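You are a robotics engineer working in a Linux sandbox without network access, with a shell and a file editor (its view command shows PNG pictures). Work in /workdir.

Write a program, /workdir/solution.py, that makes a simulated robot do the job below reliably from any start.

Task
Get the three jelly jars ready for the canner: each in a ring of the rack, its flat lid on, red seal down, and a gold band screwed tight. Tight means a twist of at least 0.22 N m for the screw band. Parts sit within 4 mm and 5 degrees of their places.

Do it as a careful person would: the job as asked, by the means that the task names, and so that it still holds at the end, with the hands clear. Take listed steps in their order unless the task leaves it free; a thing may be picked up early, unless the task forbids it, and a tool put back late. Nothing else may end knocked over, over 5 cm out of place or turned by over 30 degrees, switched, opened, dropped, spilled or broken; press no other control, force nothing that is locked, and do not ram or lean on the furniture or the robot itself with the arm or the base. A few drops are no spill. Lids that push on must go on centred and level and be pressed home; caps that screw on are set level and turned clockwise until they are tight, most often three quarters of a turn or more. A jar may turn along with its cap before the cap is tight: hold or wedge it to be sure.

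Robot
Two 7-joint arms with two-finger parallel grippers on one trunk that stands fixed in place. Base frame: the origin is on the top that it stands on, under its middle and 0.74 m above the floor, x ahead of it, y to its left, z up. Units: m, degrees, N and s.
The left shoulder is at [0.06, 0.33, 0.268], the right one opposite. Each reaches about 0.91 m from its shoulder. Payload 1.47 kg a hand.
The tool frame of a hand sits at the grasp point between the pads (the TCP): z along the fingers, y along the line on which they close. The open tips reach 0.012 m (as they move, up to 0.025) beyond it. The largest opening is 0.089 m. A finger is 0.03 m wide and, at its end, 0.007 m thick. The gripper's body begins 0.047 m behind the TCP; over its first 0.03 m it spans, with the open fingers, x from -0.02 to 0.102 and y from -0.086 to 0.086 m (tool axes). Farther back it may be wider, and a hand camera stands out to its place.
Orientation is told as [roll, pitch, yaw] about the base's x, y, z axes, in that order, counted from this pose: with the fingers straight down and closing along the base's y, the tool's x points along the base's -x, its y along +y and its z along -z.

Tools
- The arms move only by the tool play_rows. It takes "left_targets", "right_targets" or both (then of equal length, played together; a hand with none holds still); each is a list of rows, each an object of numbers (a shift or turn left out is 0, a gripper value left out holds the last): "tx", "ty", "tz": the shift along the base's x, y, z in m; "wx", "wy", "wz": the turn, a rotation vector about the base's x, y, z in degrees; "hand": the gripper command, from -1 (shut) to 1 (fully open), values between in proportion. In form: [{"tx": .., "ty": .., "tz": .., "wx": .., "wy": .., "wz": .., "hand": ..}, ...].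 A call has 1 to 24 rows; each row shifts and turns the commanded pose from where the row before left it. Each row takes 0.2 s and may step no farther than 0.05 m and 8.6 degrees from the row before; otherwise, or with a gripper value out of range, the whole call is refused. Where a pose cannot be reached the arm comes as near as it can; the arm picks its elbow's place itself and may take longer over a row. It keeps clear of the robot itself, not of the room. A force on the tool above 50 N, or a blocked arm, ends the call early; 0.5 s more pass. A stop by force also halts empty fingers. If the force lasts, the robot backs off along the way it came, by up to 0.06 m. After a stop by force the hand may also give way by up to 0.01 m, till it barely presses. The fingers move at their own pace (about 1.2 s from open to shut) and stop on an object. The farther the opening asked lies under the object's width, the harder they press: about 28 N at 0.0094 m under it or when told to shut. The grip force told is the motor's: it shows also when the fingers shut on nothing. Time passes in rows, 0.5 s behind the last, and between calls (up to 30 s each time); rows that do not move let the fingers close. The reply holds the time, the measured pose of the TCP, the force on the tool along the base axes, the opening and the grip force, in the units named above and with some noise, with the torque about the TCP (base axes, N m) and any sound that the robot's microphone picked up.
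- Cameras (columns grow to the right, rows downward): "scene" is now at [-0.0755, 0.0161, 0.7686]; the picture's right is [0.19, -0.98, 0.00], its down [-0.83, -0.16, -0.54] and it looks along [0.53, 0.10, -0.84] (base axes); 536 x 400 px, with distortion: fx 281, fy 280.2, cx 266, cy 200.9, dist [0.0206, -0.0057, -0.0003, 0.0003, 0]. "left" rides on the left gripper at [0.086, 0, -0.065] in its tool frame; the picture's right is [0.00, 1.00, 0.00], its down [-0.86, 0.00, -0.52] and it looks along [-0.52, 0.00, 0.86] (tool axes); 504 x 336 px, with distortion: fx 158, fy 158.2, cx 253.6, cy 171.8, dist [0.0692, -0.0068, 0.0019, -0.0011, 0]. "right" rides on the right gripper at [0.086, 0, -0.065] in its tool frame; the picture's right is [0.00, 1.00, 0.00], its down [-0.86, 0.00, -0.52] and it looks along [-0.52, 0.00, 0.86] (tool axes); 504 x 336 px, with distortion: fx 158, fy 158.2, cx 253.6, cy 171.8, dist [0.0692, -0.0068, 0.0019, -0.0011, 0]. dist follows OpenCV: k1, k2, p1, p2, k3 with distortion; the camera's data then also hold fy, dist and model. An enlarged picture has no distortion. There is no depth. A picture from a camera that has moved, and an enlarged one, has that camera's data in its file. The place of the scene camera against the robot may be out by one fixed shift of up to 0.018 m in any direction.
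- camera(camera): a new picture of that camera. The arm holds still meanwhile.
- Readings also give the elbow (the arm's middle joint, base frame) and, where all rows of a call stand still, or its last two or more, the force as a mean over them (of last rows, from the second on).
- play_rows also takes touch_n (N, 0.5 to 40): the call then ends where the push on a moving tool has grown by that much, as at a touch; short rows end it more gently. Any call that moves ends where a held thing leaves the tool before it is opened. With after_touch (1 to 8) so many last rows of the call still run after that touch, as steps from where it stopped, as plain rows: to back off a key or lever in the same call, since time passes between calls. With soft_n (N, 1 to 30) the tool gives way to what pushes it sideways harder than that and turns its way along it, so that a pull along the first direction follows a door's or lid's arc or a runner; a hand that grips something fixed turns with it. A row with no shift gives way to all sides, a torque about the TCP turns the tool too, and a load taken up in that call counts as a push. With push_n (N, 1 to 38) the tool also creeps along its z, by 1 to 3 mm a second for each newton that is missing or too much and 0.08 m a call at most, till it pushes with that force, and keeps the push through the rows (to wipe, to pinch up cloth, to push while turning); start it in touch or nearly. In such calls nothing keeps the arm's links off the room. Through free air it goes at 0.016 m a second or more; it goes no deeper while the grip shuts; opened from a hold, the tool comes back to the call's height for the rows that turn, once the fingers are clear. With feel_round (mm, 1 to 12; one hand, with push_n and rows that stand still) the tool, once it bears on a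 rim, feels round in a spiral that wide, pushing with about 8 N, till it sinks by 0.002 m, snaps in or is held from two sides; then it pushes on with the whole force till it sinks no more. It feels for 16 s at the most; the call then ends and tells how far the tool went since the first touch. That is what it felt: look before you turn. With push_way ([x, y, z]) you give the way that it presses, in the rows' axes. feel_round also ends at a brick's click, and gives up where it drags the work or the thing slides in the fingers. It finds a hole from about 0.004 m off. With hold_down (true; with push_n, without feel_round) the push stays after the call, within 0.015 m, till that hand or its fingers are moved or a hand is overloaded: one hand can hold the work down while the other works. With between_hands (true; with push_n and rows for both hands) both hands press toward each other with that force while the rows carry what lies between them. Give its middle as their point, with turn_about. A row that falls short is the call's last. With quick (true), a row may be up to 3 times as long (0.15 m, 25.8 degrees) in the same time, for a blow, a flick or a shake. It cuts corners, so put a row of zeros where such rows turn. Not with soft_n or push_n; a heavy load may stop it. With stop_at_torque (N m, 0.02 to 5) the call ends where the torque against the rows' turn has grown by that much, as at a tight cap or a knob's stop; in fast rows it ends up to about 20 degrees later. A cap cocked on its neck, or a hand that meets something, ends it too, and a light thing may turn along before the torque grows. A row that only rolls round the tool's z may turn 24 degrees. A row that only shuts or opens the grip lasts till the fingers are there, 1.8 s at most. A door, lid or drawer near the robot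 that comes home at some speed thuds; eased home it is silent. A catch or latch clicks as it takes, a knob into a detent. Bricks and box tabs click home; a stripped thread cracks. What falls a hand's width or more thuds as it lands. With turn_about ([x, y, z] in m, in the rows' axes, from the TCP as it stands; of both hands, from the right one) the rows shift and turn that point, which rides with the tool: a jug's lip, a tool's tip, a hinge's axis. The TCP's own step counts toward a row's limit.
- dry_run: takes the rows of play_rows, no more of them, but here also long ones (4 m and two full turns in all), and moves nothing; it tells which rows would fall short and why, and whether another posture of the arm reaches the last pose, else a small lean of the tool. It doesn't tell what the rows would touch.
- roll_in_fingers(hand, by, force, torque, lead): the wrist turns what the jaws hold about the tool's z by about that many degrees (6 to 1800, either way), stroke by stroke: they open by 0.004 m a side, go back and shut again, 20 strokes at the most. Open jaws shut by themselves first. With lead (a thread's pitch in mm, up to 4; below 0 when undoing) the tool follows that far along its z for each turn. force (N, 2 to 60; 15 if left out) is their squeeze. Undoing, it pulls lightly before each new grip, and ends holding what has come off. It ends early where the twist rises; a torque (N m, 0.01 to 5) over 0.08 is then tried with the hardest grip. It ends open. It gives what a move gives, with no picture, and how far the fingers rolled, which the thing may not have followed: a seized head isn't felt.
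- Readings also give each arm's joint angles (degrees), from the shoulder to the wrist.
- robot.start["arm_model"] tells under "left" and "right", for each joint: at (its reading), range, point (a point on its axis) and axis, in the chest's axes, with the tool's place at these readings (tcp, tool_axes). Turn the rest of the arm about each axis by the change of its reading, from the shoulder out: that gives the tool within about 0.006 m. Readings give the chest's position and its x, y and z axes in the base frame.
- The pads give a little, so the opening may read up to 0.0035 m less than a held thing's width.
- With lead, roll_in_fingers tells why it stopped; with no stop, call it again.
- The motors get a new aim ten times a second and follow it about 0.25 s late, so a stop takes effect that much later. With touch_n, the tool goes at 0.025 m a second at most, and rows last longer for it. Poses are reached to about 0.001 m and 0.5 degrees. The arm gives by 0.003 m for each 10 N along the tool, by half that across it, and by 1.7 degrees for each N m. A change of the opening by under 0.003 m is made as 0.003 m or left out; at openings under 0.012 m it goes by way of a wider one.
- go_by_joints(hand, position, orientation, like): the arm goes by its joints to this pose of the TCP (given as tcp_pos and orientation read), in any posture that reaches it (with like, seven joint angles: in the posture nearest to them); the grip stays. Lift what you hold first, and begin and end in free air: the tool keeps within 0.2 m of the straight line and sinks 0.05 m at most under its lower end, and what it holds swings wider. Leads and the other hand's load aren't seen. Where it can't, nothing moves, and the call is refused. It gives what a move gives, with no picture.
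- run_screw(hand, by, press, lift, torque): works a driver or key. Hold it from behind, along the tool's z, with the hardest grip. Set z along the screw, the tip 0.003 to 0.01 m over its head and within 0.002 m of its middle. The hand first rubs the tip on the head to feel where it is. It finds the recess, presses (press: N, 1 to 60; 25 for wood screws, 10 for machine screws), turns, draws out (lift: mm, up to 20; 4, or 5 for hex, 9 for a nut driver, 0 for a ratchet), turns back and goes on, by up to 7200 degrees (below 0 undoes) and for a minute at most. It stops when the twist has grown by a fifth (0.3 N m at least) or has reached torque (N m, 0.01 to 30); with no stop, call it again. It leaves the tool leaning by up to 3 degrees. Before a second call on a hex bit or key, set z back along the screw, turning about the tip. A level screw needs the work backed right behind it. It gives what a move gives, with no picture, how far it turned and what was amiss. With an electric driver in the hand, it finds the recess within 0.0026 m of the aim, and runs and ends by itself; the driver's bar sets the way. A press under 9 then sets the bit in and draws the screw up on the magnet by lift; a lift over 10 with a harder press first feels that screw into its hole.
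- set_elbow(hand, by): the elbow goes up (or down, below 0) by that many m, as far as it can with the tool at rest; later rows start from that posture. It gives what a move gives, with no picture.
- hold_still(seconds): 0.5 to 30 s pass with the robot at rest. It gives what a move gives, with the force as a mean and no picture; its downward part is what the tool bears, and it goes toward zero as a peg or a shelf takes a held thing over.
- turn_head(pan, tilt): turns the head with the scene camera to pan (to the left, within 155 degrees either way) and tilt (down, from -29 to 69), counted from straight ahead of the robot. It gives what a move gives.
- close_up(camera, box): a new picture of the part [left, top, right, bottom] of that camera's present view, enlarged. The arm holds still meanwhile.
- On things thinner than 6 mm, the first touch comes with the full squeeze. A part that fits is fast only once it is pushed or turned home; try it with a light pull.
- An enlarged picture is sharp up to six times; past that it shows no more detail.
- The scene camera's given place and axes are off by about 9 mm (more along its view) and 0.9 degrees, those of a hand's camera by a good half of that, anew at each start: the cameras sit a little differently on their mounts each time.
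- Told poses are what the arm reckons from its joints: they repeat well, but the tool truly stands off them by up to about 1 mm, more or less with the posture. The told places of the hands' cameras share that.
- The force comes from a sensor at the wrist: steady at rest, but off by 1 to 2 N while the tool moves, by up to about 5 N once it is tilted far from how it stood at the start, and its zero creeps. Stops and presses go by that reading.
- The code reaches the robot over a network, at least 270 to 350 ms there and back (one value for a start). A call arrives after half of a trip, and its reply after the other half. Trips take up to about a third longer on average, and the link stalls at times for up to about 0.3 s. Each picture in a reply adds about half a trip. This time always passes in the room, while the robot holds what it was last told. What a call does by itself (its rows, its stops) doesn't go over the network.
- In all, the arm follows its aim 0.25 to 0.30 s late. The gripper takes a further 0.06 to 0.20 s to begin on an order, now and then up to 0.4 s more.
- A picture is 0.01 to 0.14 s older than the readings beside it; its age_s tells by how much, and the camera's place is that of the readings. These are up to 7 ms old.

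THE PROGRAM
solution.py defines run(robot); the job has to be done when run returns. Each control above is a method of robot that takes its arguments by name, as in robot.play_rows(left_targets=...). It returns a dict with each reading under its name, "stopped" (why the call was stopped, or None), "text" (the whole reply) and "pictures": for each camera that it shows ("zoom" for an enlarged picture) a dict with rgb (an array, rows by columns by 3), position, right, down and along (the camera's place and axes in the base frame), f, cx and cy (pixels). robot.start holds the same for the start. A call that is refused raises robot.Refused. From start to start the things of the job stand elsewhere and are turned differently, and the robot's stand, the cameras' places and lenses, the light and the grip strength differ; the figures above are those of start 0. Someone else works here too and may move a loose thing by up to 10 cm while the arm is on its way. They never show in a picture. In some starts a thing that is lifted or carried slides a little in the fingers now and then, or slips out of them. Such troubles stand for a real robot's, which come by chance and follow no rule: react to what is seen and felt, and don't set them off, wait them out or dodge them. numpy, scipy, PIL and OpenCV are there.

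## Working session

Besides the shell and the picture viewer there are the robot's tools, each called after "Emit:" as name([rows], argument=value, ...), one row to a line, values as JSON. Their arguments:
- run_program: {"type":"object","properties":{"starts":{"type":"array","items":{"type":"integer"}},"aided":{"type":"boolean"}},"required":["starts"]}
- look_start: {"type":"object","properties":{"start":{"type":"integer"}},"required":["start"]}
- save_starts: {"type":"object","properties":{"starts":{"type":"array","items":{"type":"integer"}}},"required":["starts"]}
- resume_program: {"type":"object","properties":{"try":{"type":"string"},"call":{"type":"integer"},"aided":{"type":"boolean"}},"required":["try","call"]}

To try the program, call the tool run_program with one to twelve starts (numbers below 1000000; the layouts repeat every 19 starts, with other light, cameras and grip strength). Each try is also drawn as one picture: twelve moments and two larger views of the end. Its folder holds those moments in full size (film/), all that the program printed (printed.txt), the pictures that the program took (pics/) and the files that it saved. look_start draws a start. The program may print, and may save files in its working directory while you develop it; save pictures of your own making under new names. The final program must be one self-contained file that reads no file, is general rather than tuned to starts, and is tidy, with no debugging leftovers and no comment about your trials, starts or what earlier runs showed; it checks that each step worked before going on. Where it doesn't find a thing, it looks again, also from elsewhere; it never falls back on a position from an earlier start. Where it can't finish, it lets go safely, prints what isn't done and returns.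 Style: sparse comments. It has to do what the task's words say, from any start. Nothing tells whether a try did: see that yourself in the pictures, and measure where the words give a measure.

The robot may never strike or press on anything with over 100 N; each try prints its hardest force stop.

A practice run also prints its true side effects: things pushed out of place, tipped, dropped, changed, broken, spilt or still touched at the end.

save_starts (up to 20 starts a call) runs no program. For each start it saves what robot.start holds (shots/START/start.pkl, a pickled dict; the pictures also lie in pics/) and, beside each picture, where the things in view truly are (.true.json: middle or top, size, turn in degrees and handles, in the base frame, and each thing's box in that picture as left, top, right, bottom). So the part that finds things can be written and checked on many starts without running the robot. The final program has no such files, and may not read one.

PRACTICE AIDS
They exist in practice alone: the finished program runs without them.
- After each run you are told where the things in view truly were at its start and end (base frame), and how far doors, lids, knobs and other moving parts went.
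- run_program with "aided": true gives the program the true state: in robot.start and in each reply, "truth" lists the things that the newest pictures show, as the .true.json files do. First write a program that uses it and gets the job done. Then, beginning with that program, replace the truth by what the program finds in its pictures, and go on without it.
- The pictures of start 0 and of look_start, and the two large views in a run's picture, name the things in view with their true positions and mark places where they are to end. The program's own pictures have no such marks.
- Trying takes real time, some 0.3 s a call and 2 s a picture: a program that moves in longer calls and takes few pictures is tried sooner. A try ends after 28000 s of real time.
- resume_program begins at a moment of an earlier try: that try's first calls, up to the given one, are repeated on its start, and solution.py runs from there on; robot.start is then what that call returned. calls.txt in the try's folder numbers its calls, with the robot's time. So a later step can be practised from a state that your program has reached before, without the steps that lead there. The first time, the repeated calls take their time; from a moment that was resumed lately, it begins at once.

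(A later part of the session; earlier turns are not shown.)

```bash
cd /workdir && cat src/b_parts.py
```

```text
def redness(rgb):
    red, green, blue = np.moveaxis(rgb, -1, 0)
    return np.clip((red - green - abs(green - blue)) / (rgb.sum(-1) + 20) / 0.5, 0, 1)


def goldness(rgb):
    red, green, blue = np.moveaxis(rgb, -1, 0)
    yellow = np.clip((np.minimum(red, green) - blue) / (rgb.sum(-1) + 20) / 0.06 - 0.5, 0, 1)
    return yellow * np.clip((green - blue) / np.maximum(red - blue, 1) / 0.15 - 3.7, 0, 1)


def paleness(rgb):
    return np.clip(2 - np.ptp(rgb, axis=-1) / (rgb.sum(-1) + 20) / 0.06, 0, 1)


# Where on a circle an edge shows, as a range of the cosine between the wall's normal and the way to the camera.
ALL_ROUND, NEAR_SIDE, FAR_SIDE, FAR_END = (-1, 1), (0, 1), (-1, 0), (-1, -0.3)
SPOKES = np.array([heading(angle) for angle in range(0, 360, 5)])


@dataclass(eq=False)
class Kind:
    """A kind of part. Edges and faces are circles (radius, height over the foot); the faces show its tint."""
    name: str
    radius: float
    height: float
    edges: list
    faces: list = None
    tint: object = None
    least_match: float = 0.0
    least_tint: float = 0.0
    hold: float = 0.0
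    approach: float = 0.0
    squeeze: float = 0.0
    release: float = 0.0


JAR = Kind('jar', 0.029, 0.080, edges=[(0.0228, 0.0708, FAR_SIDE)],
           faces=[(0.010, 0.0708), (0.018, 0.0708)], tint=redness, least_match=0.73, least_tint=0.1,
           hold=0.056, approach=0.080, squeeze=0.0, release=0.075)
JAR_ENDS = replace(JAR, radius=JAR.height / 2, approach=OPEN, release=OPEN)
LID = Kind('lid', 0.0264, 0.004, edges=[(0.0264, 0.003, ALL_ROUND)],
           faces=[(0.010, 0.003), (0.024, 0.003)], tint=paleness, least_match=0.65, least_tint=0.8,
           hold=0.021, approach=0.070, squeeze=0.046, release=0.068)
BAND = Kind('band', 0.0292, 0.015,
            edges=[(0.0217, 0.015, ALL_ROUND), (0.0276, 0.015, FAR_END), (0.0292, 0.0013, NEAR_SIDE)],
            faces=[(0.0247, 0.015), (0.028, 0.011)], tint=goldness, least_match=0.6, least_tint=0.12,
            hold=0.0235, approach=0.076, squeeze=0.0, release=0.072)
WIRE = Kind('ring', WIRE_RADIUS, 0.0, edges=[(WIRE_RADIUS + side, 0.0, ALL_ROUND) for side in (-0.0013, 0.0013)])


@dataclass
class Part:
    """A part's pose; match is the share of its outline that was found in each picture."""
    kind: Kind
    foot: np.ndarray
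    lean: np.ndarray = field(default_factory=lambda: np.zeros(3))
    match: float = 0.0

    def above(self, height):
        return self.foot + height * turn(self.lean)[:, 2]

    def rings(self, circles):
        axes = turn(self.lean)
        return self.foot + np.vstack([radius * SPOKES + height * UP for radius, height, *_ in circles]) @ axes.T

    def outline(self, view):
        """Which points of the edges a camera can see, their pixels and the normals there."""
        axes, points = turn(self.lean), self.rings(self.kind.edges)
        spokes = np.tile(SPOKES @ axes.T, (len(self.kind.edges), 1))
        low, high = np.repeat([edge[2] for edge in self.kind.edges], len(SPOKES), axis=0).T
        facing = ((view.position - points) * spokes).sum(1) / norm(view.position - points, axis=1)
        seen = (low <= facing) & (facing <= high) & view.shows(points)
        pixels = view.project(points[seen])
        along = view.project(points[seen] + 1e-4 * np.cross(axes[:, 2], spokes[seen])) - pixels
        return seen, pixels, along[:, ::-1] * [1, -1] / norm(along, axis=1, keepdims=True)

    def is_in(self, *views):
        """Whether the outline fits and some picture shows the right colour; glare may spoil the others."""
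        tint = max(self.kind.tint(view.sample(self.rings(self.kind.faces)[None])).mean() for view in views)
        return self.match > (self.kind.least_match if len(views) == 1 else 0.55) and tint > self.kind.least_tint


def disc_of_shifts(reach, step, first=heading(0), second=heading(90)):
    count = round(reach / step)
    pairs = np.mgrid[-count:count + 1, -count:count + 1].reshape(2, -1).T
    return step * pairs[norm(pairs, axis=1) < count + 0.5] @ np.array([first, second])


def best_of(parts, count, spacing):
    kept = []
    for part in sorted(parts, key=lambda part: -part.match):
        if len(kept) < count and all(norm(part.foot - other.foot) >= spacing for other in kept):
            kept.append(part)
    return kept


def search(view, guesses, shifts):
    """The shifted guesses whose outlines run best along the edges in a picture."""
    found = []
    for guess in guesses:
        seen, _, normals = guess.outline(view)
        if seen.sum() < 15:
            continue
        directions = pick(view.edges, view.project(guess.rings(guess.kind.edges)[seen] + shifts[:, None]))
        score = (directions @ [1, -1j] * (normals @ [1, 1j]) ** 2).real.mean(1)
        for _ in range(2):
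            best = score.argmax()
            found.append(Part(guess.kind, guess.foot + shifts[best], guess.lean, score[best]))
            score[norm(shifts - shifts[best], axis=1) < 0.002] = -1
    return best_of(found, 2 + len(guesses) // 2, 0)


def refine(views, part, rise=0.0, tilt=0.0, shift=1.0):
    """Fits a part's outline to the edges nearby; rise, tilt and shift tell how far off it may be."""
    spread = np.maximum([shift, shift, rise, tilt, tilt], 1e-6)
    pivot = part.kind.edges[0][1]

    def moved(x):
        lean = part.lean + [x[3], x[4], 0]
        return Part(part.kind, part.above(pivot) + x[:3] - pivot * turn(lean)[:, 2], lean)

    def gaps(x):
        points = moved(x).rings(part.kind.edges)
        return np.concatenate([((view.project(points[seen]) - pixels) * normals).sum(1)
                               for view, seen, pixels, normals, _ in marks])

    x = np.zeros(5)
    for reach in (0.002, 0.0015, 0.001, 0.0007):
        steps, marks = np.linspace(-reach, reach, 41), []
        for view in views:
            seen, pixels, normals = moved(x).outline(view)
            if seen.sum() < 15:
                return Part(part.kind, part.foot, part.lean)
            scale = view.focal[0] / ((part.above(pivot) - view.position) @ view.axes[2])
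            profile = pick(view.logarithm, pixels[:, None] + scale * steps[:, None] * normals[:, None])
            slope = norm(np.gradient(profile, steps, axis=1), axis=-1)
            best = (slope * np.exp(-(steps / reach) ** 2)).argmax(1)
            strength = np.minimum(slope[np.arange(len(best)), best] / 150, 1)
            marks.append((view, seen, pixels + scale * steps[best, None] * normals, normals / scale, strength))
        weights = np.concatenate([mark[4] for mark in marks])
        for _ in range(3):
            gap = gaps(x)
            slopes = np.array([(gaps(x + step) - gap) / step.sum() for step in np.diag([1e-5] * 3 + [0.02] * 2)]).T
            trusted = slopes.T * weights / (1 + (4 * gap / reach) ** 2) / 0.001 ** 2
            x -= np.linalg.solve(trusted @ slopes + np.diag(spread ** -2.0), trusted @ gap + x / spread ** 2)
    fitted = moved(x)
    found = np.split(weights * np.exp(-(gaps(x) / 0.0003) ** 2), np.cumsum([len(mark[4]) for mark in marks[:-1]], dtype=int))
    fitted.match = min(map(np.mean, found))
    return fitted


def resting_poses(kind, point, levels):
    """A part standing at each level; a lid or band may also lean on the board's edge."""
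    poses = [Part(kind, at_height(point, z)) for z in levels]
    if kind is not JAR:
        poses += [Part(kind, at_height(point, 0.008), 19 * heading(way)) for way in range(0, 360, 90)]
    return poses


def scan(view, kind):
    """The parts of a kind in a picture of the table: rings of their size that also have their outline and colour."""
    step, level = 0.002, PEG_TOP if kind is LID else BOARD_TOP
    radius, height, _ = kind.edges[0]
    grid = plane_grid(*WORK_AREA, level + height, step)
    colours = view.sample(grid)
    edges = edge_directions(np.log(colours + 30), blur=0.8) * view.shows(grid)[..., None]
    offsets = step * np.tensordot([1j, 1], np.mgrid[-20:21, -20:21], 1)
    ring = np.exp(2j * np.angle(offsets) - ((abs(offsets) - radius) / 0.003) ** 2)
    votes = cv2.filter2D(edges[..., 0], -1, ring.real) + cv2.filter2D(edges[..., 1], -1, ring.imag)
    votes *= cv2.blur(kind.tint(colours), (27, 27)) > kind.least_tint / 3
    peaks = (votes == cv2.dilate(votes, np.ones((15, 15)))) & (votes > 0.15 * abs(ring).sum())
    found = []
    for peak in grid[peaks][np.argsort(-votes[peaks])[:12]]:
        sight = (peak - view.position) / (peak - view.position)[2]
        guesses = [Part(kind, guess.foot + at_height(sight * (guess.foot[2] - level), 0), guess.lean)
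                   for guess in resting_poses(kind, peak, [level])]
        found += search(view, guesses, disc_of_shifts(0.012, 0.0015))
    return [part for part in found if view.shows(part.rings(kind.edges)).all() and part.is_in(view)]
```

```bash
cd /workdir && cat src/b_rack.py src/b_toppled.py
```

```text
@dataclass
class Rack:
    centre: np.ndarray
    angle: float

    def holes(self):
        rings = [0.018 * k * heading(self.angle + 30 + 60 * j / k) for k in range(1, 5) for j in range(6 * k)]
        return self.centre + np.array(rings)

    def seat(self, number):
        return self.centre + SEAT_OFFSET * heading(self.angle + 120 * number)


def dark_spots(view, centre, reach):
    """Where holes of the rack's size lie on the plane of its plate."""
    step = 0.0004
    grid = plane_grid(centre - reach, centre + reach, PLATE_TOP, step)
    grey = cv2.GaussianBlur(view.sample(grid).mean(-1), (0, 0), 0.8)
    around = cv2.morphologyEx(grey, cv2.MORPH_CLOSE, cv2.getStructuringElement(cv2.MORPH_ELLIPSE, (27, 27)))
    dark = (grey < 0.68 * around) & view.shows(grid)
    spots = []
    for contour in cv2.findContours(dark.astype(np.uint8), cv2.RETR_LIST, cv2.CHAIN_APPROX_NONE)[0]:
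        m = cv2.moments(contour)
        if 13e-6 < m['m00'] * step ** 2 < 60e-6:
            spread = np.linalg.eigvalsh([[m['mu20'], m['mu11']], [m['mu11'], m['mu02']]]) / m['m00']
            if spread[0] > 0.75 * spread[1] and m['m00'] > 0.97 * 4 * np.pi * np.sqrt(spread.prod()):
                spots.append(grid[0, 0] + step * np.array([m['m01'], m['m10'], 0]) / m['m00'])
    return np.reshape(spots, (-1, 3))


def match_holes(view, guess, reach=0.03):
    """The rack whose holes fit a picture, with the numbers and pixels of the holes that were seen."""
    spots = dark_spots(view, guess.centre, PLATE_RADIUS + reach)
    if len(spots) < 8:
        raise Trouble('the rack is not in view')
    seen, holes = ((points - guess.centre) @ [1, 1j, 0] for points in (spots, guess.holes()))

    def vote(factor):
        shifts = (seen[:, None] - factor * holes).ravel()
        shifts = np.append(shifts[abs(shifts) < reach], 0)
        flat = np.c_[shifts.real, shifts.imag]
        counts = cKDTree(flat).query_ball_point(flat, 0.002, return_length=True)
        return counts.max(), factor, shifts[counts.argmax()]

    def settle(_, factor, shift):
        for limit in (0.003, 0.002, 0.0015):
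            gaps = abs(seen[:, None] - shift - factor * holes)
            near = gaps.min(1) < limit
            if len(set(gaps.argmin(1)[near])) > 3:
                factor, shift = np.polyfit(holes[gaps.argmin(1)[near]], seen[near], 1)
        return near.sum(), factor, shift, gaps.argmin(1)[near], spots[near]

    factors = np.outer([1, 0.96, 1.04], np.exp(1j * np.radians(np.arange(-30, 30, 2)))).ravel()
    votes = sorted(map(vote, factors), key=lambda vote: -vote[0])[:8]
    count, factor, shift, numbers, matched = max((settle(*vote) for vote in votes), key=lambda fit: fit[0])
    if count < max(8, 0.6 * np.sum(abs(seen - shift) < PLATE_RADIUS)):
        raise Trouble('the rack is not in view')
    rack = Rack(guess.centre + [shift.real, shift.imag, 0], guess.angle + np.angle(factor, deg=True))
    return rack, numbers, view.project(matched)


def fit_camera(views, guess, rack_known=False):
    """The error of a camera's mount and the place of the rack, from pictures of the rack."""
    matches = [match_holes(view, guess) for view in views]

    def rack_of(x):
        return guess if rack_known else Rack(guess.centre + [x[6], x[7], 0], guess.angle + np.degrees(x[8]))

    def miss(x):
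        holes = rack_of(x).holes()
        gaps = [View(view.picture, x[:6]).on_plane(pixels, PLATE_TOP) - holes[numbers]
                for view, (_, numbers, pixels) in zip(views, matches)]
        return np.r_[np.vstack(gaps)[:, :2].ravel() / 0.0003, x[:6] / 0.01, x[6:]]

    fit = least_squares(miss, np.zeros(9), loss='soft_l1', x_scale=0.01)
    if np.median(abs(fit.fun)) > 2:
        raise Trouble('the pictures of the rack do not agree')
    return fit.x[:6], rack_of(fit.x)


def face_the_rings(view, rack):
    """The holes repeat every 60 degrees; this picks the turn at which the seats lie in the wire rings."""
    def rings_seen(option):
        rings = [Part(WIRE, at_height(option.seat(number), WIRE_TOP - 0.0015)) for number in range(3)]
        return sum(search(view, [ring], disc_of_shifts(0.003, 0.001))[0].match for ring in rings)
    return max((rack, Rack(rack.centre, rack.angle + 60)), key=rings_seen)


@dataclass
class Board:
    centre: np.ndarray
    sides: np.ndarray
    half: np.ndarray

    def outside(self, points):
        """How far points lie beyond the board's edge; negative on the board."""
        return (abs((points[..., :2] - self.centre) @ self.sides.T) - self.half).max(-1)


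def find_board(view, rack):
    """The slate round the rack, with its frame."""
    step, frame = 0.002, 0.008
    grid = plane_grid(*WORK_AREA, BOARD_TOP, step)
    colours = cv2.GaussianBlur(view.sample(grid), (0, 0), 0.7) + 1
    round_rack = abs(norm(grid - rack.centre, axis=-1) - PLATE_RADIUS - 0.018) < 0.008
    ratio = colours / np.median(colours[round_rack], axis=0)
    slate = (np.ptp(ratio, axis=-1) < 0.22 * ratio.mean(-1)) & (ratio.mean(-1) > 0.55) & (ratio.mean(-1) < 1.45)
    slate = cv2.morphologyEx(slate.astype(np.uint8), cv2.MORPH_OPEN, np.ones((7, 7)))
    labels = cv2.connectedComponents(slate)[1]
    kept = np.flatnonzero(np.bincount(labels[round_rack])[1:] > 20) + 1
    if not len(kept):
        raise Trouble('the board is not in view')
    centre, size, angle = cv2.minAreaRect(grid[np.isin(labels, kept)][:, :2].astype(np.float32))
    return Board(np.array(centre), np.array([heading(angle)[:2], heading(angle + 90)[:2]]), np.array(size) / 2 + frame)
JELLY = [(0.0248, 0.007), (0.0255, 0.052), (0.0228, 0.0708)]
GLASS = [(0.031, 0.0), (0.031, 0.075)]
STRAY_LEVEL = 0.06


def red_patch(view, known):
    """The pixels round the largest red thing on the table that is none of the known jars, or None."""
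    red = (redness(view.rgb.astype(np.float32)) > 0.08).astype(np.uint8)
    for jar in known:
        cv2.fillConvexPoly(red, cv2.convexHull(view.project(jar.rings(GLASS)).astype(np.int32)), 0)
    red = cv2.morphologyEx(cv2.morphologyEx(red, cv2.MORPH_OPEN, np.ones((3, 3))), cv2.MORPH_CLOSE, np.ones((9, 9)))
    patches = []
    for contour in cv2.findContours(red, cv2.RETR_EXTERNAL, cv2.CHAIN_APPROX_SIMPLE)[0]:
        points = view.on_plane(contour[:, 0], STRAY_LEVEL)[:, :2]
        if np.all((WORK_AREA[0] < points) & (points < WORK_AREA[1]), axis=1).mean() > 0.5:
            patches.append((cv2.contourArea(cv2.convexHull(points.astype(np.float32))), contour[:, 0]))
    area, patch = max(patches, key=lambda patch: patch[0], default=(0, None))
    return patch if area > 0.0012 else None


def fit_stray(sights):
    """The jar whose jelly covers the red patches of some (view, patch) pairs; its narrow end is the mouth."""
    ways = SPOKES[::2, :2].T
    first = np.mean([view.on_plane(patch, STRAY_LEVEL).mean(0) for view, patch in sights], axis=0)

    def jar_of(x):
        lean = np.array([100 * x[3], 100 * x[4], 0])
        return Part(JAR, x[:3] - JAR.height / 2 * turn(lean)[:, 2], lean)

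    def miss(x):
        """In mm. Glare, the label and other jars hide some of the jelly, so a patch that is too small counts less."""
        points = jar_of(x).rings(JELLY)
        gaps = np.concatenate([((view.project(points) @ ways).max(0) - (patch @ ways).max(0) - 0.3)
                               * 1000 * ((first - view.position) @ view.axes[2]) / view.focal[0] for view, patch in sights])
        return np.where(gaps > 0, 2 * np.log1p(abs(gaps) / 2), gaps)

    leans = [np.zeros(3)] + [0.7 * heading(way) for way in range(0, 360, 45)]
    fits = [least_squares(miss, np.r_[first, lean[:2]], loss='soft_l1', x_scale=[0.01] * 3 + [0.3] * 2) for lean in leans]
    best = min(fits, key=lambda fit: fit.cost + 1e6 * (norm(fit.x[3:]) > 1.1))
    jar = jar_of(best.x)
    jar.match = np.mean(abs(best.fun) < 1.5)
    return jar
```

```bash
cd /workdir && sed -n 1,330p src/d_job.py
```

```text
CRUISE = 0.16
MIDDLE = at_height(np.mean(WORK_AREA, axis=0), BOARD_TOP)
LID_FOOT, LOOSE_BAND_FOOT, SEATED_BAND_FOOT = JAR_TOP - 0.002, JAR_TOP - 0.0065, JAR_TOP - 0.0115
FOOT_IN_RACK = {JAR: PLATE_TOP, LID: LID_FOOT, BAND: LOOSE_BAND_FOOT}
STACK = [None, JAR, LID, BAND]
TIGHT = 0.33
GIVE = 0.00025
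MOST_FAILURES = 7


def below(kind):
    return STACK[STACK.index(kind) - 1]


def hand_outline(opening):
    """Points on the fingers, the gripper's body, its camera and the wrist, in the tool frame."""
    tip, half = tip_reach(opening), opening / 2
    finger = [(x, y, z) for x in (-0.015, 0, 0.015)
              for y, z in ((half, tip), (half + 0.007, tip), (half + 0.014, tip - 0.012), (half + 0.016, -0.02))]
    side = finger + [(0, 0.08, -0.04), (-0.03, 0.052, -0.045), (0.03, 0.052, -0.045),
                     (0.07, 0.015, -0.05), (0.105, 0.015, -0.05), (-0.058, 0.018, -0.075)]
    side += [(x, 0.04, z) for x in (-0.055, 0.055) for z in (-0.13, -0.2, -0.28)]
    return np.vstack([side, np.multiply(side, (1, -1, 1))])


def off_path(point, start, end):
    way = (end - start)[:2]
    return apart(point, start + np.clip((point - start)[:2] @ way / (way @ way + 1e-12), 0, 1) * (end - start))


@dataclass
class Seat:
    """A ring of the rack with what is known of the jar in it."""
    number: int
    done: Kind = None
    jar_offset: np.ndarray = field(default_factory=lambda: np.zeros(3))
    lid_offset: np.ndarray = field(default_factory=lambda: np.zeros(3))
    threaded: bool = False
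    tight: bool = False
    failures: int = 0

    def has(self, kind):
        return STACK.index(self.done) >= STACK.index(kind)


class Job:
    def __init__(self, robot):
        self.robot = robot
        self.arms = self.left, self.right = Arm(robot, 'left'), Arm(robot, 'right')
        self.head_picture, self.scene_error = robot.start['pictures']['scene'], np.zeros(6)
        self.rack = self.board = None
        self.seats = [Seat(number) for number in range(3)]
        self.seat = self.seats[0]
        self.loose, self.pegs, self.missed = [], [], []
        self.retries = 0

    # Looking

    def scene(self, centre, radius):
        box = View(self.head_picture, self.scene_error).box_round(centre, radius)
        return View(self.robot.close_up(camera='scene', box=box)['pictures']['zoom'], self.scene_error)

    def park(self, *arms):
        for arm in sorted(arms or self.arms, key=lambda arm: -arm.pose.p[2]):
            aside = Pose(np.array([0.38, 0.40 * arm.side, 0.26]), 90 * arm.side)
            if norm(arm.pose.p - aside.p) > 0.01:
                arm.swing(aside)

    def views_from_head(self):
        """Pictures that cover the table, each with the point at its middle."""
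        self.park()
        for aside in (0, 0.275, -0.275):
            centre = MIDDLE + aside * heading(90)
            yield self.scene(centre, 0.22), centre

    def views_from_hands(self):
        for ahead, aside, yaw in ((-0.04, 0.0, 120), (0.06, 0.05, 180), (0.0, 0.25, 150), (-0.12, 0.1, 120)):
            for arm in self.arms:
                centre = MIDDLE + [ahead, aside * arm.side, 0]
                arm.swing(arm.camera_over(centre, 0.24, yaw * arm.side).shifted(-0.05 * heading(yaw * arm.side)))
                view = arm.look(centre, 0.17)
                self.park()
                yield view, centre

    def find_rack(self):
        angle = self.rack.angle if self.rack else 0
        for view, centre in chain(self.views_from_head(), self.views_from_hands()):
            with suppress(Trouble):
                rack = match_holes(view, Rack(at_height(centre, PLATE_TOP), angle), reach=0.16)[0]
                if not any(seat.done for seat in self.seats):
                    view = self.scene(rack.centre, 0.12)
                    rack = face_the_rings(view, match_holes(view, rack)[0])
                self.rack = Rack(rack.centre, angle + wrap(rack.angle - angle, 120))
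                return
        raise Trouble('the rack is not in view')

    def get_bearings(self):
        """Finds the rack and the board, and trues up all three cameras on the rack's holes."""
        self.find_rack()
        for arm in self.arms:
            views = []
            for yaw, ahead, aside in ((50, 0.02, 0.03), (120, 0.0, -0.03), (190, 0.045, -0.02), (260, 0.03, 0.02)):
                yaw = (yaw + 10 * (self.retries % 3)) * arm.side
                place = self.rack.centre + ahead * heading(yaw) + aside * arm.side * heading(yaw + 90)
                arm.swing(Pose(at_height(place, 0.19), yaw))
                views.append(arm.look(self.rack.centre, 0.125))
            arm.camera_error, self.rack = fit_camera(views, self.rack)
            self.park()
        self.scene_error = fit_camera([self.scene(self.rack.centre, 0.12)], self.rack, rack_known=True)[0]
        self.board = find_board(self.scene(MIDDLE, 0.36), self.rack)

    def place_of(self, seat):
        return self.rack.seat(seat.number)

    def axis_of(self, seat):
        return self.place_of(seat) + seat.jar_offset

    def loose_parts(self, view):
        """The parts in a picture of the table, less those that belong to the jars in the rack."""
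        def on_a_jar(part):
            pixel = view.project(part.above(part.kind.edges[0][1])[None])
            sighted = view.on_plane(pixel, JAR_TOP - 0.009 * (part.kind is JAR))[0]
            return any(seat.done and apart(sighted, self.place_of(seat)) < 0.02 for seat in self.seats)
        return [part for kind in STACK[1:] for part in scan(view, kind) if not on_a_jar(part)]

    def note_loose(self, parts):
        self.loose = [part for kind in STACK[1:] for part in best_of([p for p in parts if p.kind is kind], 3, 0.04)]
        self.pegs = self.pegs or [part.foot for part in self.loose if part.kind is LID]

    def survey(self):
        self.note_loose([part for view, _ in self.views_from_head() for part in self.loose_parts(view)])

    def look_around(self, kind):
        """Searches with the hands' cameras until a loose part of a kind is known."""
        views = self.views_from_hands()
        while not any(part.kind is kind for part in self.loose) and (seen := next(views, None)):
            self.note_loose(self.loose + self.loose_parts(seen[0]))

    def find_stray(self, upright):
        """The pose of a jar that is neither in a ring nor upright on the board, as seen from several sides, or None."""
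        known = upright + [Part(JAR, self.axis_of(seat)) for seat in self.seats if seat.done]
        for view, _ in self.views_from_head():
            if (patch := red_patch(view, known)) is not None:
                break
        else:
            return None
        place = view.on_plane(patch, STRAY_LEVEL).mean(0)
        arm, views = self.arm_for(place), [self.scene(place, 0.1)]
        for yaw in (50, 150, 250):
            arm.swing(Pose(at_height(place, 0.19), (yaw + 15 * (self.retries % 3)) * arm.side))
            views.append(arm.look(place, 0.09))
        self.park()
        sights = [(view, patch) for view in views if (patch := red_patch(view, known)) is not None]
        jar = fit_stray(sights) if len(sights) > 2 else None
        return jar if jar and jar.match > 0.4 else None

    def locate(self, view, guesses, reach, earlier=(), rise=0.003, tilt=3.0):
        """The best fit near some guesses, or None."""
        fits = [refine([*earlier, view], part, rise, 0 if part.kind is JAR else tilt)
                for part in search(view, guesses, disc_of_shifts(reach, 0.001))]
        return max((fit for fit in fits if fit.is_in(view, *earlier)), key=lambda fit: fit.match, default=None)

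    def inspect(self, arm, seat):
        """The topmost part at a seat, or None, as seen from straight above and at a slant."""
        place = self.place_of(seat)
        way = bearing(self.rack.centre - place) + 60 * self.retries
        yaw = 155 * arm.side + wrap(way - 155 * arm.side, 180)
        arm.swing(arm.camera_over(place, 0.19, yaw).shifted(-0.015 * heading(yaw)))
        above = arm.look(at_height((3 * place + self.rack.centre) / 4, JAR_TOP), 0.07)
        try:
            self.rack = match_holes(above, self.rack, reach=0.012)[0]
        except Trouble:
            self.find_rack()
            raise Trouble('the rack was not where it had been') from None
        place = self.place_of(seat)
        guesses = [Part(kind, at_height(place, z)) for kind, z in
                   ((BAND, SEATED_BAND_FOOT + 0.002), (LID, LID_FOOT), (JAR, PLATE_TOP)) if seat.has(below(kind))]
        top = next(filter(None, (self.locate(above, [guess], 0.012) for guess in guesses)), None)
        if top is None:
            return None
        arm.reach(Pose(at_height(place, CRUISE), yaw), within=0.005)
        return self.locate(arm.look(at_height(place, JAR_TOP), 0.05), [top], 0.003, [above], rise=0.01, tilt=10)

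    def in_hand(self, arm, kind):
        """Where a part lies in the fingers. A band shows all of its pose; the others show how far they slid down."""
        axes = arm.pose.axes
        guess = Part(kind, arm.pose.p + kind.hold * axes[:, 2], arm.pose.lean)
        view = arm.look(guess.above(kind.edges[0][1]), 0.05)
        if kind is BAND:
            guesses = [Part(kind, guess.foot, guess.lean + tip * axes[:, 1]) for tip in (0, -12, 12)]
            shifts, freedom = disc_of_shifts(0.008, 0.0008, axes[:, 0], axes[:, 2]), dict(tilt=10)
        else:
            guesses, shifts, freedom = [guess], np.outer(np.arange(-0.003, 0.015, 0.0005), axes[:, 2]), dict(shift=0.0002)
        fits = [refine([view], part, rise=0.01, **freedom) for part in search(view, guesses, shifts)]
        return max((fit for fit in fits if fit.match > 0.55), key=lambda fit: fit.match, default=guess)

    # Planning

    def clearance(self, points, target):
        """How far points of a hand stay from everything but the thing at the target; height counts double."""
        things = [(part.foot, part.kind.radius, part.foot[2] + part.kind.height) for part in self.loose]
        things += [(peg, 0.012, PEG_TOP) for peg in self.pegs]
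        things += [(self.place_of(seat), WIRE_RADIUS, JAR_TOP + 0.01) for seat in self.seats if seat.done]
        things = [thing for thing in things if apart(thing[0], target) > 0.02]
        things += [(self.place_of(seat), WIRE_RADIUS + 0.004, WIRE_TOP) for seat in self.seats]
        if apart(target, self.rack.centre) > PLATE_RADIUS:
            things.append((self.rack.centre, PLATE_RADIUS, PLATE_TOP))
        gaps = [np.maximum(norm(points[:, :2] - centre[:2], axis=1) - radius, 2 * (points[:, 2] - top)).min()
                for centre, radius, top in things]
        if points[:, 2].min() < BOARD_TOP - 0.002:
            gaps.append(np.maximum(self.board.outside(points), 2 * (points[:, 2] - BOARD_TOP)).min())
        # The leaflet leans back from just behind the board's near edge.
        leaflet = self.board.centre[0] - abs(self.board.sides[:, 0]) @ self.board.half - 0.012
        return min(*gaps, (points[:, 0] - leaflet + 0.73 * points[:, 2]).min())

    def pose_for(self, arm, part, opening, like):
        """The upright pose that holds a part with the most room round the hand."""
        place = part.above(part.kind.height / 2) + (part.kind.hold - part.kind.height / 2) * UP
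        if part.kind is LID and abs(part.foot[2] - PEG_TOP) > 0.004:
            place[2] += 0.002
        yaws = np.arange(arm.yaw_range[0], arm.yaw_range[1] + 1, 5.0)
        if norm(part.lean) > 7:
            place[2] = max(place[2] - 0.003, BOARD_TOP + part.kind.hold)
            yaws = yaws[abs(wrap(yaws + 90 - bearing(part.lean), 180)) < 8]

        def room(pose):
            gap = self.clearance(place + hand_outline(opening) @ pose.axes.T, place)
            return min(gap, 0.025) - 2e-5 * abs(pose.yaw - like)

        for pose in sorted((Pose(place, yaw) for yaw in yaws), key=room, reverse=True)[:12]:
            if arm.can_take(pose):
                return pose
        raise Trouble(f'a {part.kind.name} is out of reach')

    def free_spot(self, near):
        """A place on the board with room for a part and the fingers."""
        grid = plane_grid(*WORK_AREA, BOARD_TOP, 0.01).reshape(-1, 3)
        things = [(part.foot, part.kind.radius) for part in self.loose] + [(peg, 0.012) for peg in self.pegs]
        gaps = [norm((grid - centre)[:, :2], axis=1) - radius for centre, radius in things + [(self.rack.centre, PLATE_RADIUS)]]
        room = np.min([*gaps, 0.015 - self.board.outside(grid), grid[:, 0] - self.board.centre[0] + 0.14], axis=0)
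        return grid[np.argmax(np.minimum(room, 0.06) - 0.05 * norm(grid - near, axis=1))]

    def roomy(self, poses, kind):
        """The poses, upright or leaning, that leave room round a hand; the roomiest come first."""
        def room(pose):
            points = pose.p + hand_outline(kind.approach) @ pose.axes.T
            over_board = 2 * (points[:, 2].min() - min(BOARD_TOP, pose.p[2] - JAR.radius - 0.003))
            return round(min(self.clearance(points, pose.p), over_board, 0.012), 3)
        return [pose for pose in sorted(poses, key=room, reverse=True) if room(pose) > -0.002 and norm(pose.lean) < 73]

    def ways_to_move(self, jar, spot):
        """Each (stands, arm, kind, grasp, goal) that sets a stray jar on its foot, then those that only lay it down."""
        tilt, middle = norm(jar.lean), jar.above(JAR.height / 2)
        hinges = [jar.lean / tilt] if tilt > 10 else SPOKES[:36:4]
        slants = sorted((-15, 0, 10, 20, 30, 45, 60), key=lambda slant: abs(slant - tilt / 2))
        across = [Pose(jar.above(hold), bearing(hinge) + 90, slant * hinge)
                  for hold in (0.05, 0.06, 0.04) for slant in slants for hinge in hinges]
        options = [(JAR, across, -jar.lean, True)]
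        if tilt > 45:
            by_ends = [Pose(middle, bearing(jar.lean), (tilt - 90) * hinges[0])]
            options += [(kind, poses, (90 - tilt) * hinges[0], False) for kind, poses in ((JAR, across), (JAR_ENDS, by_ends))]
        arms = sorted(self.arms, key=lambda arm: arm is not self.arm_for(middle))
        for (kind, poses, tip, stands), arm in product(options, arms):
            grasps = [Pose(pose.p + 0.003 * UP, yaw, pose.lean)
                      for pose in poses for yaw in pose.yaw + 180 * np.arange(-3, 3) if -15 < yaw * arm.side < 330]
            for grasp in filter(arm.can_take, self.roomy(grasps, kind)):
                place = spot + (JAR.height / 2 if stands else JAR.radius) * UP + turn(tip) @ (grasp.p - middle)
                goals = [Pose(place, grasp.yaw, grasp.lean + tip).turned(yaw * arm.side - grasp.yaw, spot)
                         for yaw in range(30, 300, 15)]
                goals.sort(key=lambda goal: goal.axes[:, 2] @ heading(70 * arm.side) if stands
                           else abs(abs(goal.yaw - grasp.yaw) - 90))
                for goal in filter(arm.can_take, self.roomy(goals, kind)):
                    if all(arm.can_take(grasp.towards(goal, share).raised_to(0.18)) for share in (0, 0.3, 0.6)):
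                        yield stands, arm, kind, grasp, goal
                        break

    def arm_for(self, place):
        return self.left if place[1] > self.rack.centre[1] - 0.02 else self.right

    def in_the_way(self, start, end):
        jars = [part.foot for part in self.loose if part.kind is JAR] + [self.place_of(s) for s in self.seats if s.done]
        return any(apart(jar, start) > 0.02 and off_path(jar, start, end) < min(0.07, apart(jar, start) - 0.001) for jar in jars)

    def misses(self, part):
        return sum(apart(part.foot, spot) < 0.02 for spot in self.missed)

    def next_pair(self, kind, seats):
        """The seat to serve next and the loose part to take there. Jars go to the far rings first."""
        parts = [part for part in self.loose if part.kind is kind]
        if not parts:
            return seats[self.retries % len(seats)], None
        middle = np.mean([part.foot for part in parts], axis=0)
        seat = max(seats, key=lambda seat: apart(self.place_of(seat), middle)
                   - (kind is JAR and any(apart(self.place_of(seat), part.foot) < 0.06 for part in parts)))
        place = self.place_of(seat)

        def cost(part):
            return apart(part.foot, place) + (kind is JAR and self.in_the_way(part.foot, place)) + 2 * self.misses(part)

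        return seat, min(parts, key=cost)

    # Handling

    def fetch(self, arm, part, guesses):
        """Looks at a part from two heights and closes the fingers on it. Tells where it lay."""
        kind, views = part.kind, []
        grasp = self.pose_for(arm, part, kind.approach, (150, 230, 70)[self.retries % 3] * arm.side)
        self.loose = [other for other in self.loose if other is not part]
        self.missed.append(part.foot)
        arm.swing(grasp)
        for height, reach, freedom in ((CRUISE, 0.035, {}), (0, 0.004, dict(rise=0.01, tilt=20))):
            height = max(height, part.foot[2] + kind.height + 0.04)
            arm.reach(grasp.raised_to(height), opening=kind.approach, within=0.002)
            view = arm.look(part.above(kind.edges[0][1]), kind.radius + reach + 0.02)
            part = self.locate(view, guesses, reach, views, **freedom)
            if part is None:
                raise Trouble(f'a {kind.name} is no longer where it was seen')
            grasp, guesses, views = self.pose_for(arm, part, kind.approach, grasp.yaw), [part], [view]
        if abs(grasp.yaw - arm.pose.yaw) > 2 or apart(grasp.p, arm.pose.p) > 0.001:
            arm.reach(grasp.raised_to(arm.pose.p[2]))
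        if not arm.move(grasp, step=0.01, touch_n=4):
            if arm.pose.p[2] > grasp.p[2] + 0.003:
                raise Trouble(f'the fingers met something beside a {kind.name}')
            arm.reach(arm.pose.shifted(0.0015 * UP), within=0.002)
        arm.take(kind)
        self.missed.pop()
        return part

    def carry(self, arm, kind, goal, over):
        """Takes the held part up to a height and over a goal, and tells where it is then."""
```

```bash
cd /workdir && sed -n 330,600p src/d_job.py
```

```text
        """Takes the held part up to a height and over a goal, and tells where it is then."""
        pose = self.pose_for(arm, Part(kind, goal), kind.release, arm.pose.yaw)
        arm.travel(Pose(at_height(pose.p, over + kind.hold), pose.yaw), over + kind.hold, step=0.02)
        if not arm.holds(kind):
            raise Trouble(f'a {kind.name} slipped out of the fingers')
        return self.in_hand(arm, kind)

    @staticmethod
    def lower(arm, part, to):
        """Lowers the held part until it touches, a little past a height at most; tells how far above it that was."""
        hanging = arm.pose.p[2] - part.foot[2]
        if arm.move(Pose(at_height(arm.pose.p, to + hanging - 0.008), arm.pose.yaw, arm.pose.lean),
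                    step=0.003, touch_n=4 if part.kind is JAR else 2):
            raise Trouble(f'nothing took the weight of a {part.kind.name}')
        return arm.pose.p[2] - hanging - to

    @staticmethod
    def let_go(arm, kind):
        arm.grip(kind.release)
        arm.carrying = None
        arm.reach(arm.pose.raised_to(CRUISE), within=0.005)

    def set_down(self, arm, kind):
        """Puts the held part on a free place of the board."""
        spot = self.free_spot(arm.pose.p)
        crowded = self.in_the_way(arm.pose.p, spot) or apart(arm.pose.p, self.rack.centre) < PLATE_RADIUS + 0.03
        held = self.carry(arm, kind, spot, JAR_TOP + 0.014 if crowded else PEG_TOP + 0.025)
        self.lower(arm, held, BOARD_TOP)
        self.let_go(arm, kind)
        return Part(kind, spot)

    def deliver(self, arm, kind, goal):
        """Sets the held part in its place. It is let go only once it has sunk to where it belongs."""
        low_way = kind is JAR and not self.in_the_way(arm.pose.p, goal)
        held = self.carry(arm, kind, goal, WIRE_TOP + 0.019 if low_way else JAR_TOP + 0.014)
        allowed = {JAR: 0.012, LID: 0.007, BAND: 0.004}[kind]
        for nudge in [np.zeros(3)] * 2 + [0.0015 * heading(angle) for angle in (0, 120, 240, 60, 180, 300)]:
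            lean = arm.pose.lean - held.lean * (norm(held.lean) > 2)
            swung = turn(lean - arm.pose.lean) @ (held.foot - arm.pose.p)
            hover = Pose(at_height(goal + nudge - swung, arm.pose.p[2]), arm.pose.yaw, lean)
            if norm(hover.p - arm.pose.p) > 0.0008 or norm(lean - arm.pose.lean) > 1:
                arm.reach(hover)
            if self.lower(arm, Part(kind, arm.pose.p + swung), goal[2]) < allowed:
                return self.let_go(arm, kind)
            arm.reach(arm.pose.shifted(0.008 * UP), within=0.002)
            held = self.in_hand(arm, kind)
        raise Trouble(f'a {kind.name} does not go into its place')

    def move_stray(self, arm, kind, grasp, goal):
        arm.close_in(grasp, kind.approach)
        arm.take(kind)
        arm.travel(goal.shifted(0.03 * UP), 0.18, step=0.02, twist=6, within=0.002)
        self.lower(arm, Part(JAR, at_height(goal.p, BOARD_TOP + 0.04)), BOARD_TOP)
        arm.back_off()
        self.park()

    def rescue(self):
        """Stands a stray jar on a free place, if the jars do not add up. One that has no room waits for the others."""
        upright = [part for part in self.loose if part.kind is JAR and not self.misses(part)
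                   and apart(part.foot, self.rack.centre) > PLATE_RADIUS + 0.02]
        if len(upright) >= sum(not seat.done for seat in self.seats):
            return
        for _ in range(3):
            if (jar := self.find_stray(upright)) is None:
                return
            self.loose = upright + [part for part in self.loose if part.kind is not JAR]
            spot = self.free_spot(jar.foot)
            ways = list(islice(self.ways_to_move(jar, spot), 0 if upright and self.retries > 2 else 1 + self.retries // 2))
            if ways:
                stands, *way = ways[-1]
                self.move_stray(*way)
            else:
                stands, spot = False, at_height(jar.above(JAR.height / 2), BOARD_TOP)
            self.loose.append(Part(JAR, spot))
            self.missed = [] if stands else [spot]
            if stands or not ways:
                return

    def recover(self):
        """Sets down whatever is still held and gets both hands clear."""
        for arm in self.arms:
            if arm.carrying and arm.holds(arm.carrying):
                with suppress(Trouble):
                    self.set_down(arm, arm.carrying)
            if arm.carrying and arm.pinching:
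                lowest = Pose(at_height(arm.pose.p, BOARD_TOP + 0.012), arm.pose.yaw, arm.pose.lean)
                arm.move(lowest, step=0.01, touch_n=3)
        for arm in sorted(self.arms, key=lambda arm: norm(arm.pose.lean)):
            arm.back_off()

    # The steps of the job

    def sits_right(self, seat, top):
        """Whether the topmost part at a seat is in its place; notes where the jar's axis is."""
        if top.kind is LID and seat.done is JAR:
            seat.lid_offset = at_height(top.foot - self.place_of(seat) - seat.jar_offset, 0)
        elif top.kind is not BAND or norm(top.lean) < 5:
            seat.jar_offset = at_height(top.foot - self.place_of(seat) - seat.lid_offset * (top.kind is LID), 0)
        if top.kind is JAR:
            return norm(seat.jar_offset) < 0.004 and abs(top.foot[2] - PLATE_TOP) < 0.005
        if top.kind is LID:
            return norm(seat.lid_offset) < 0.002 and norm(top.lean) < 3 and top.foot[2] < LID_FOOT + 0.002
        return norm(seat.jar_offset) < 0.005 and norm(top.lean) < 5 and top.foot[2] < LOOSE_BAND_FOOT + 0.003

    def check(self, arm, seat):
        """Looks at a seat, notes how far its jar has come and tells what is on top, in its place or not."""
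        top = self.inspect(arm, seat)
        if top is None and seat.done:
            raise Trouble('the top of a jar cannot be made out')
        if seat.threaded and not (top.kind is BAND and self.sits_right(seat, top)):
            raise Trouble('a band does not sit right on its thread')
        if top:
            seat.done = top.kind if self.sits_right(seat, top) else below(top.kind)
        return top

    def serve(self, kind, seat, part):
        """Brings a loose part to a seat; one that lies askew there is taken up and set anew."""
        arm = self.arm_for(part.foot if part else self.place_of(seat))
        top = self.check(arm, seat)
        for _ in range(3):
            if seat.done is not below(kind):
                break
            if top and top.kind is kind:
                part = self.fetch(arm, top, [top])
            elif part is None:
                raise Trouble(f'no loose {kind.name} can be found')
            else:
                levels = [BOARD_TOP, 0] + [PEG_TOP] * (kind is LID)
                part = self.fetch(arm, part, resting_poses(kind, part.foot, levels))
            if kind is BAND and norm(part.lean) > 4:
                part = self.set_down(arm, kind)
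                self.fetch(arm, part, [part])
            aim = {JAR: self.place_of(seat), LID: self.axis_of(seat), BAND: self.axis_of(seat) + 0.7 * seat.lid_offset}[kind]
            self.deliver(arm, kind, at_height(aim, FOOT_IN_RACK[kind]))
            top, part = self.check(arm, seat), None
        if not seat.has(kind):
            raise Trouble(f'a {kind.name} is not in its place')
        if kind is BAND:
            self.run_down(arm, seat)

    def run_down(self, arm, seat):
        """Turns a band clockwise under a light push until it has sunk onto the lid."""
        low, high = arm.yaw_range
        for stroke in range(6):
            guess = Part(BAND, at_height(self.axis_of(seat), LOOSE_BAND_FOOT - 0.002))
            above = Pose(at_height(guess.foot, 0.15), high)
            arm.swing(above, over=0.165)
            arm.reach(above, opening=BAND.release, within=0.002)
            band = self.locate(arm.look(guess.above(BAND.height), 0.05), [guess], 0.005, rise=0.005)
            if band is None or norm(band.lean) > 5:
                raise Trouble('a band does not lie level on its jar')
            seat.jar_offset = at_height(band.foot - self.place_of(seat), 0)
            if stroke >= 2 and band.foot[2] < SEATED_BAND_FOOT + 0.0015:
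                return
            grasp = Pose(band.foot + BAND.hold * UP, high)
            if not arm.move(grasp.raised_to(0.14), grasp, step=0.01, touch_n=4):
                raise Trouble('the fingers met something beside a band')
            unloaded = arm.force
            arm.grip(BAND.squeeze)
            seat.threaded = True
            for yaw in high - (high - low) * np.array([0.05, 0.25, 0.5, 0.75, 1]):
                give = at_height(arm.force - unloaded, 0) * GIVE
                arm.move(Pose(arm.pose.p + give, yaw), twist=15, push_n=7)
            self.let_go(arm, BAND)
        raise Trouble('a band does not run down its thread')

    def tighten(self, seat):
        """One hand holds the jar from its side while the other, leaning away from it, turns the band tight."""
        outward = bearing(self.place_of(seat) - self.rack.centre)
        holder, turner = self.arms if 5 < outward < 165 else self.arms[::-1]
        way = wrap(outward + np.clip(wrap(90 * holder.side - outward), -65, 65))
        self.park(turner)
        band = self.check(holder, seat)
        if seat.done is not BAND:
            raise Trouble('a band is not in its place')
        if band.foot[2] > SEATED_BAND_FOOT + 0.0015 or self.retries:
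            self.run_down(holder, seat)
        axis, across = self.axis_of(seat), heading(way + 90)

        def leaning(tips, yaw, lean):
            pose = Pose(tips, yaw, lean * across)
            return pose.shifted(-tip_reach(2 * JAR.radius) * pose.axes[:, 2])

        def twist():
            return turner.torque[2] + np.cross(turner.pose.p - axis, turner.force)[2]

        holder.close_in(leaning(at_height(axis, 0.063) - 0.003 * heading(way), way + 180 * holder.side, 55), 0.074)
        holder.grip(0)
        if not holder.holds(JAR):
            raise Trouble('the fingers missed a jar')
        first = leaning(at_height(axis, JAR_TOP - 0.007), way + 180 * holder.side + 360 * turner.side, -30).turned(10, axis)
        turner.close_in(first, 0.070)
        for _ in range(10):
            unloaded = twist()
            turner.grip(0)
            peak = 0
            while turner.holds(BAND) and turner.pose.yaw > first.yaw - 20 and peak < TIGHT:
                if not turner.move(turner.pose.turned(-1.5, axis)):
                    raise Trouble(f'the turning hand was stopped: {turner.stopped}')
                peak = max(peak, twist() - unloaded)
            turner.grip(0.070)
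            if peak > 0.85 * TIGHT:
                break
            turner.reach(first, within=0.002)
        turner.back_off()
        holder.back_off()
        self.park()
        if peak <= 0.85 * TIGHT:
            raise Trouble('a band does not get tight')
        self.check(holder, seat)
        seat.tight = True

    def step(self, seats):
        """Does the next thing: all jars first, then all lids, then all bands, then the tightening."""
        self.seat = seats[0]
        if self.board is None:
            self.get_bearings()
        for kind in STACK[1:]:
            lacking = [seat for seat in seats if not seat.has(kind)]
            if lacking:
                self.seat = lacking[0]
                self.survey()
                if kind is JAR:
                    self.rescue()
                self.look_around(kind)
                self.seat, part = self.next_pair(kind, lacking)
                return self.serve(kind, self.seat, part)
        self.tighten(self.seat)

    def work(self):
        while seats := [seat for seat in self.seats if not seat.tight and seat.failures < MOST_FAILURES]:
            try:
                self.step(seats)
                self.retries = 0
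            except (Trouble, self.robot.Refused) as trouble:
                print(f'Setback: {trouble}.')
                self.retries += 1
                self.seat.failures += 1
                self.recover()
        with suppress(Trouble):
            self.park()

    def left_to_do(self):
        for seat in self.seats:
            if not seat.has(BAND):
                lacking = ', '.join(kind.name for kind in STACK[1:] if not seat.has(kind))
                yield f'ring {seat.number + 1} still needs: {lacking}'
            elif not seat.tight:
                yield f'the band in ring {seat.number + 1} may not be tight'


def run(robot):
    job = Job(robot)
    job.work()
    undone = '; '.join(job.left_to_do())
    print(f'Not done: {undone}.' if undone else 'All three jars are in the rack with their lids on and their bands tight.')
```

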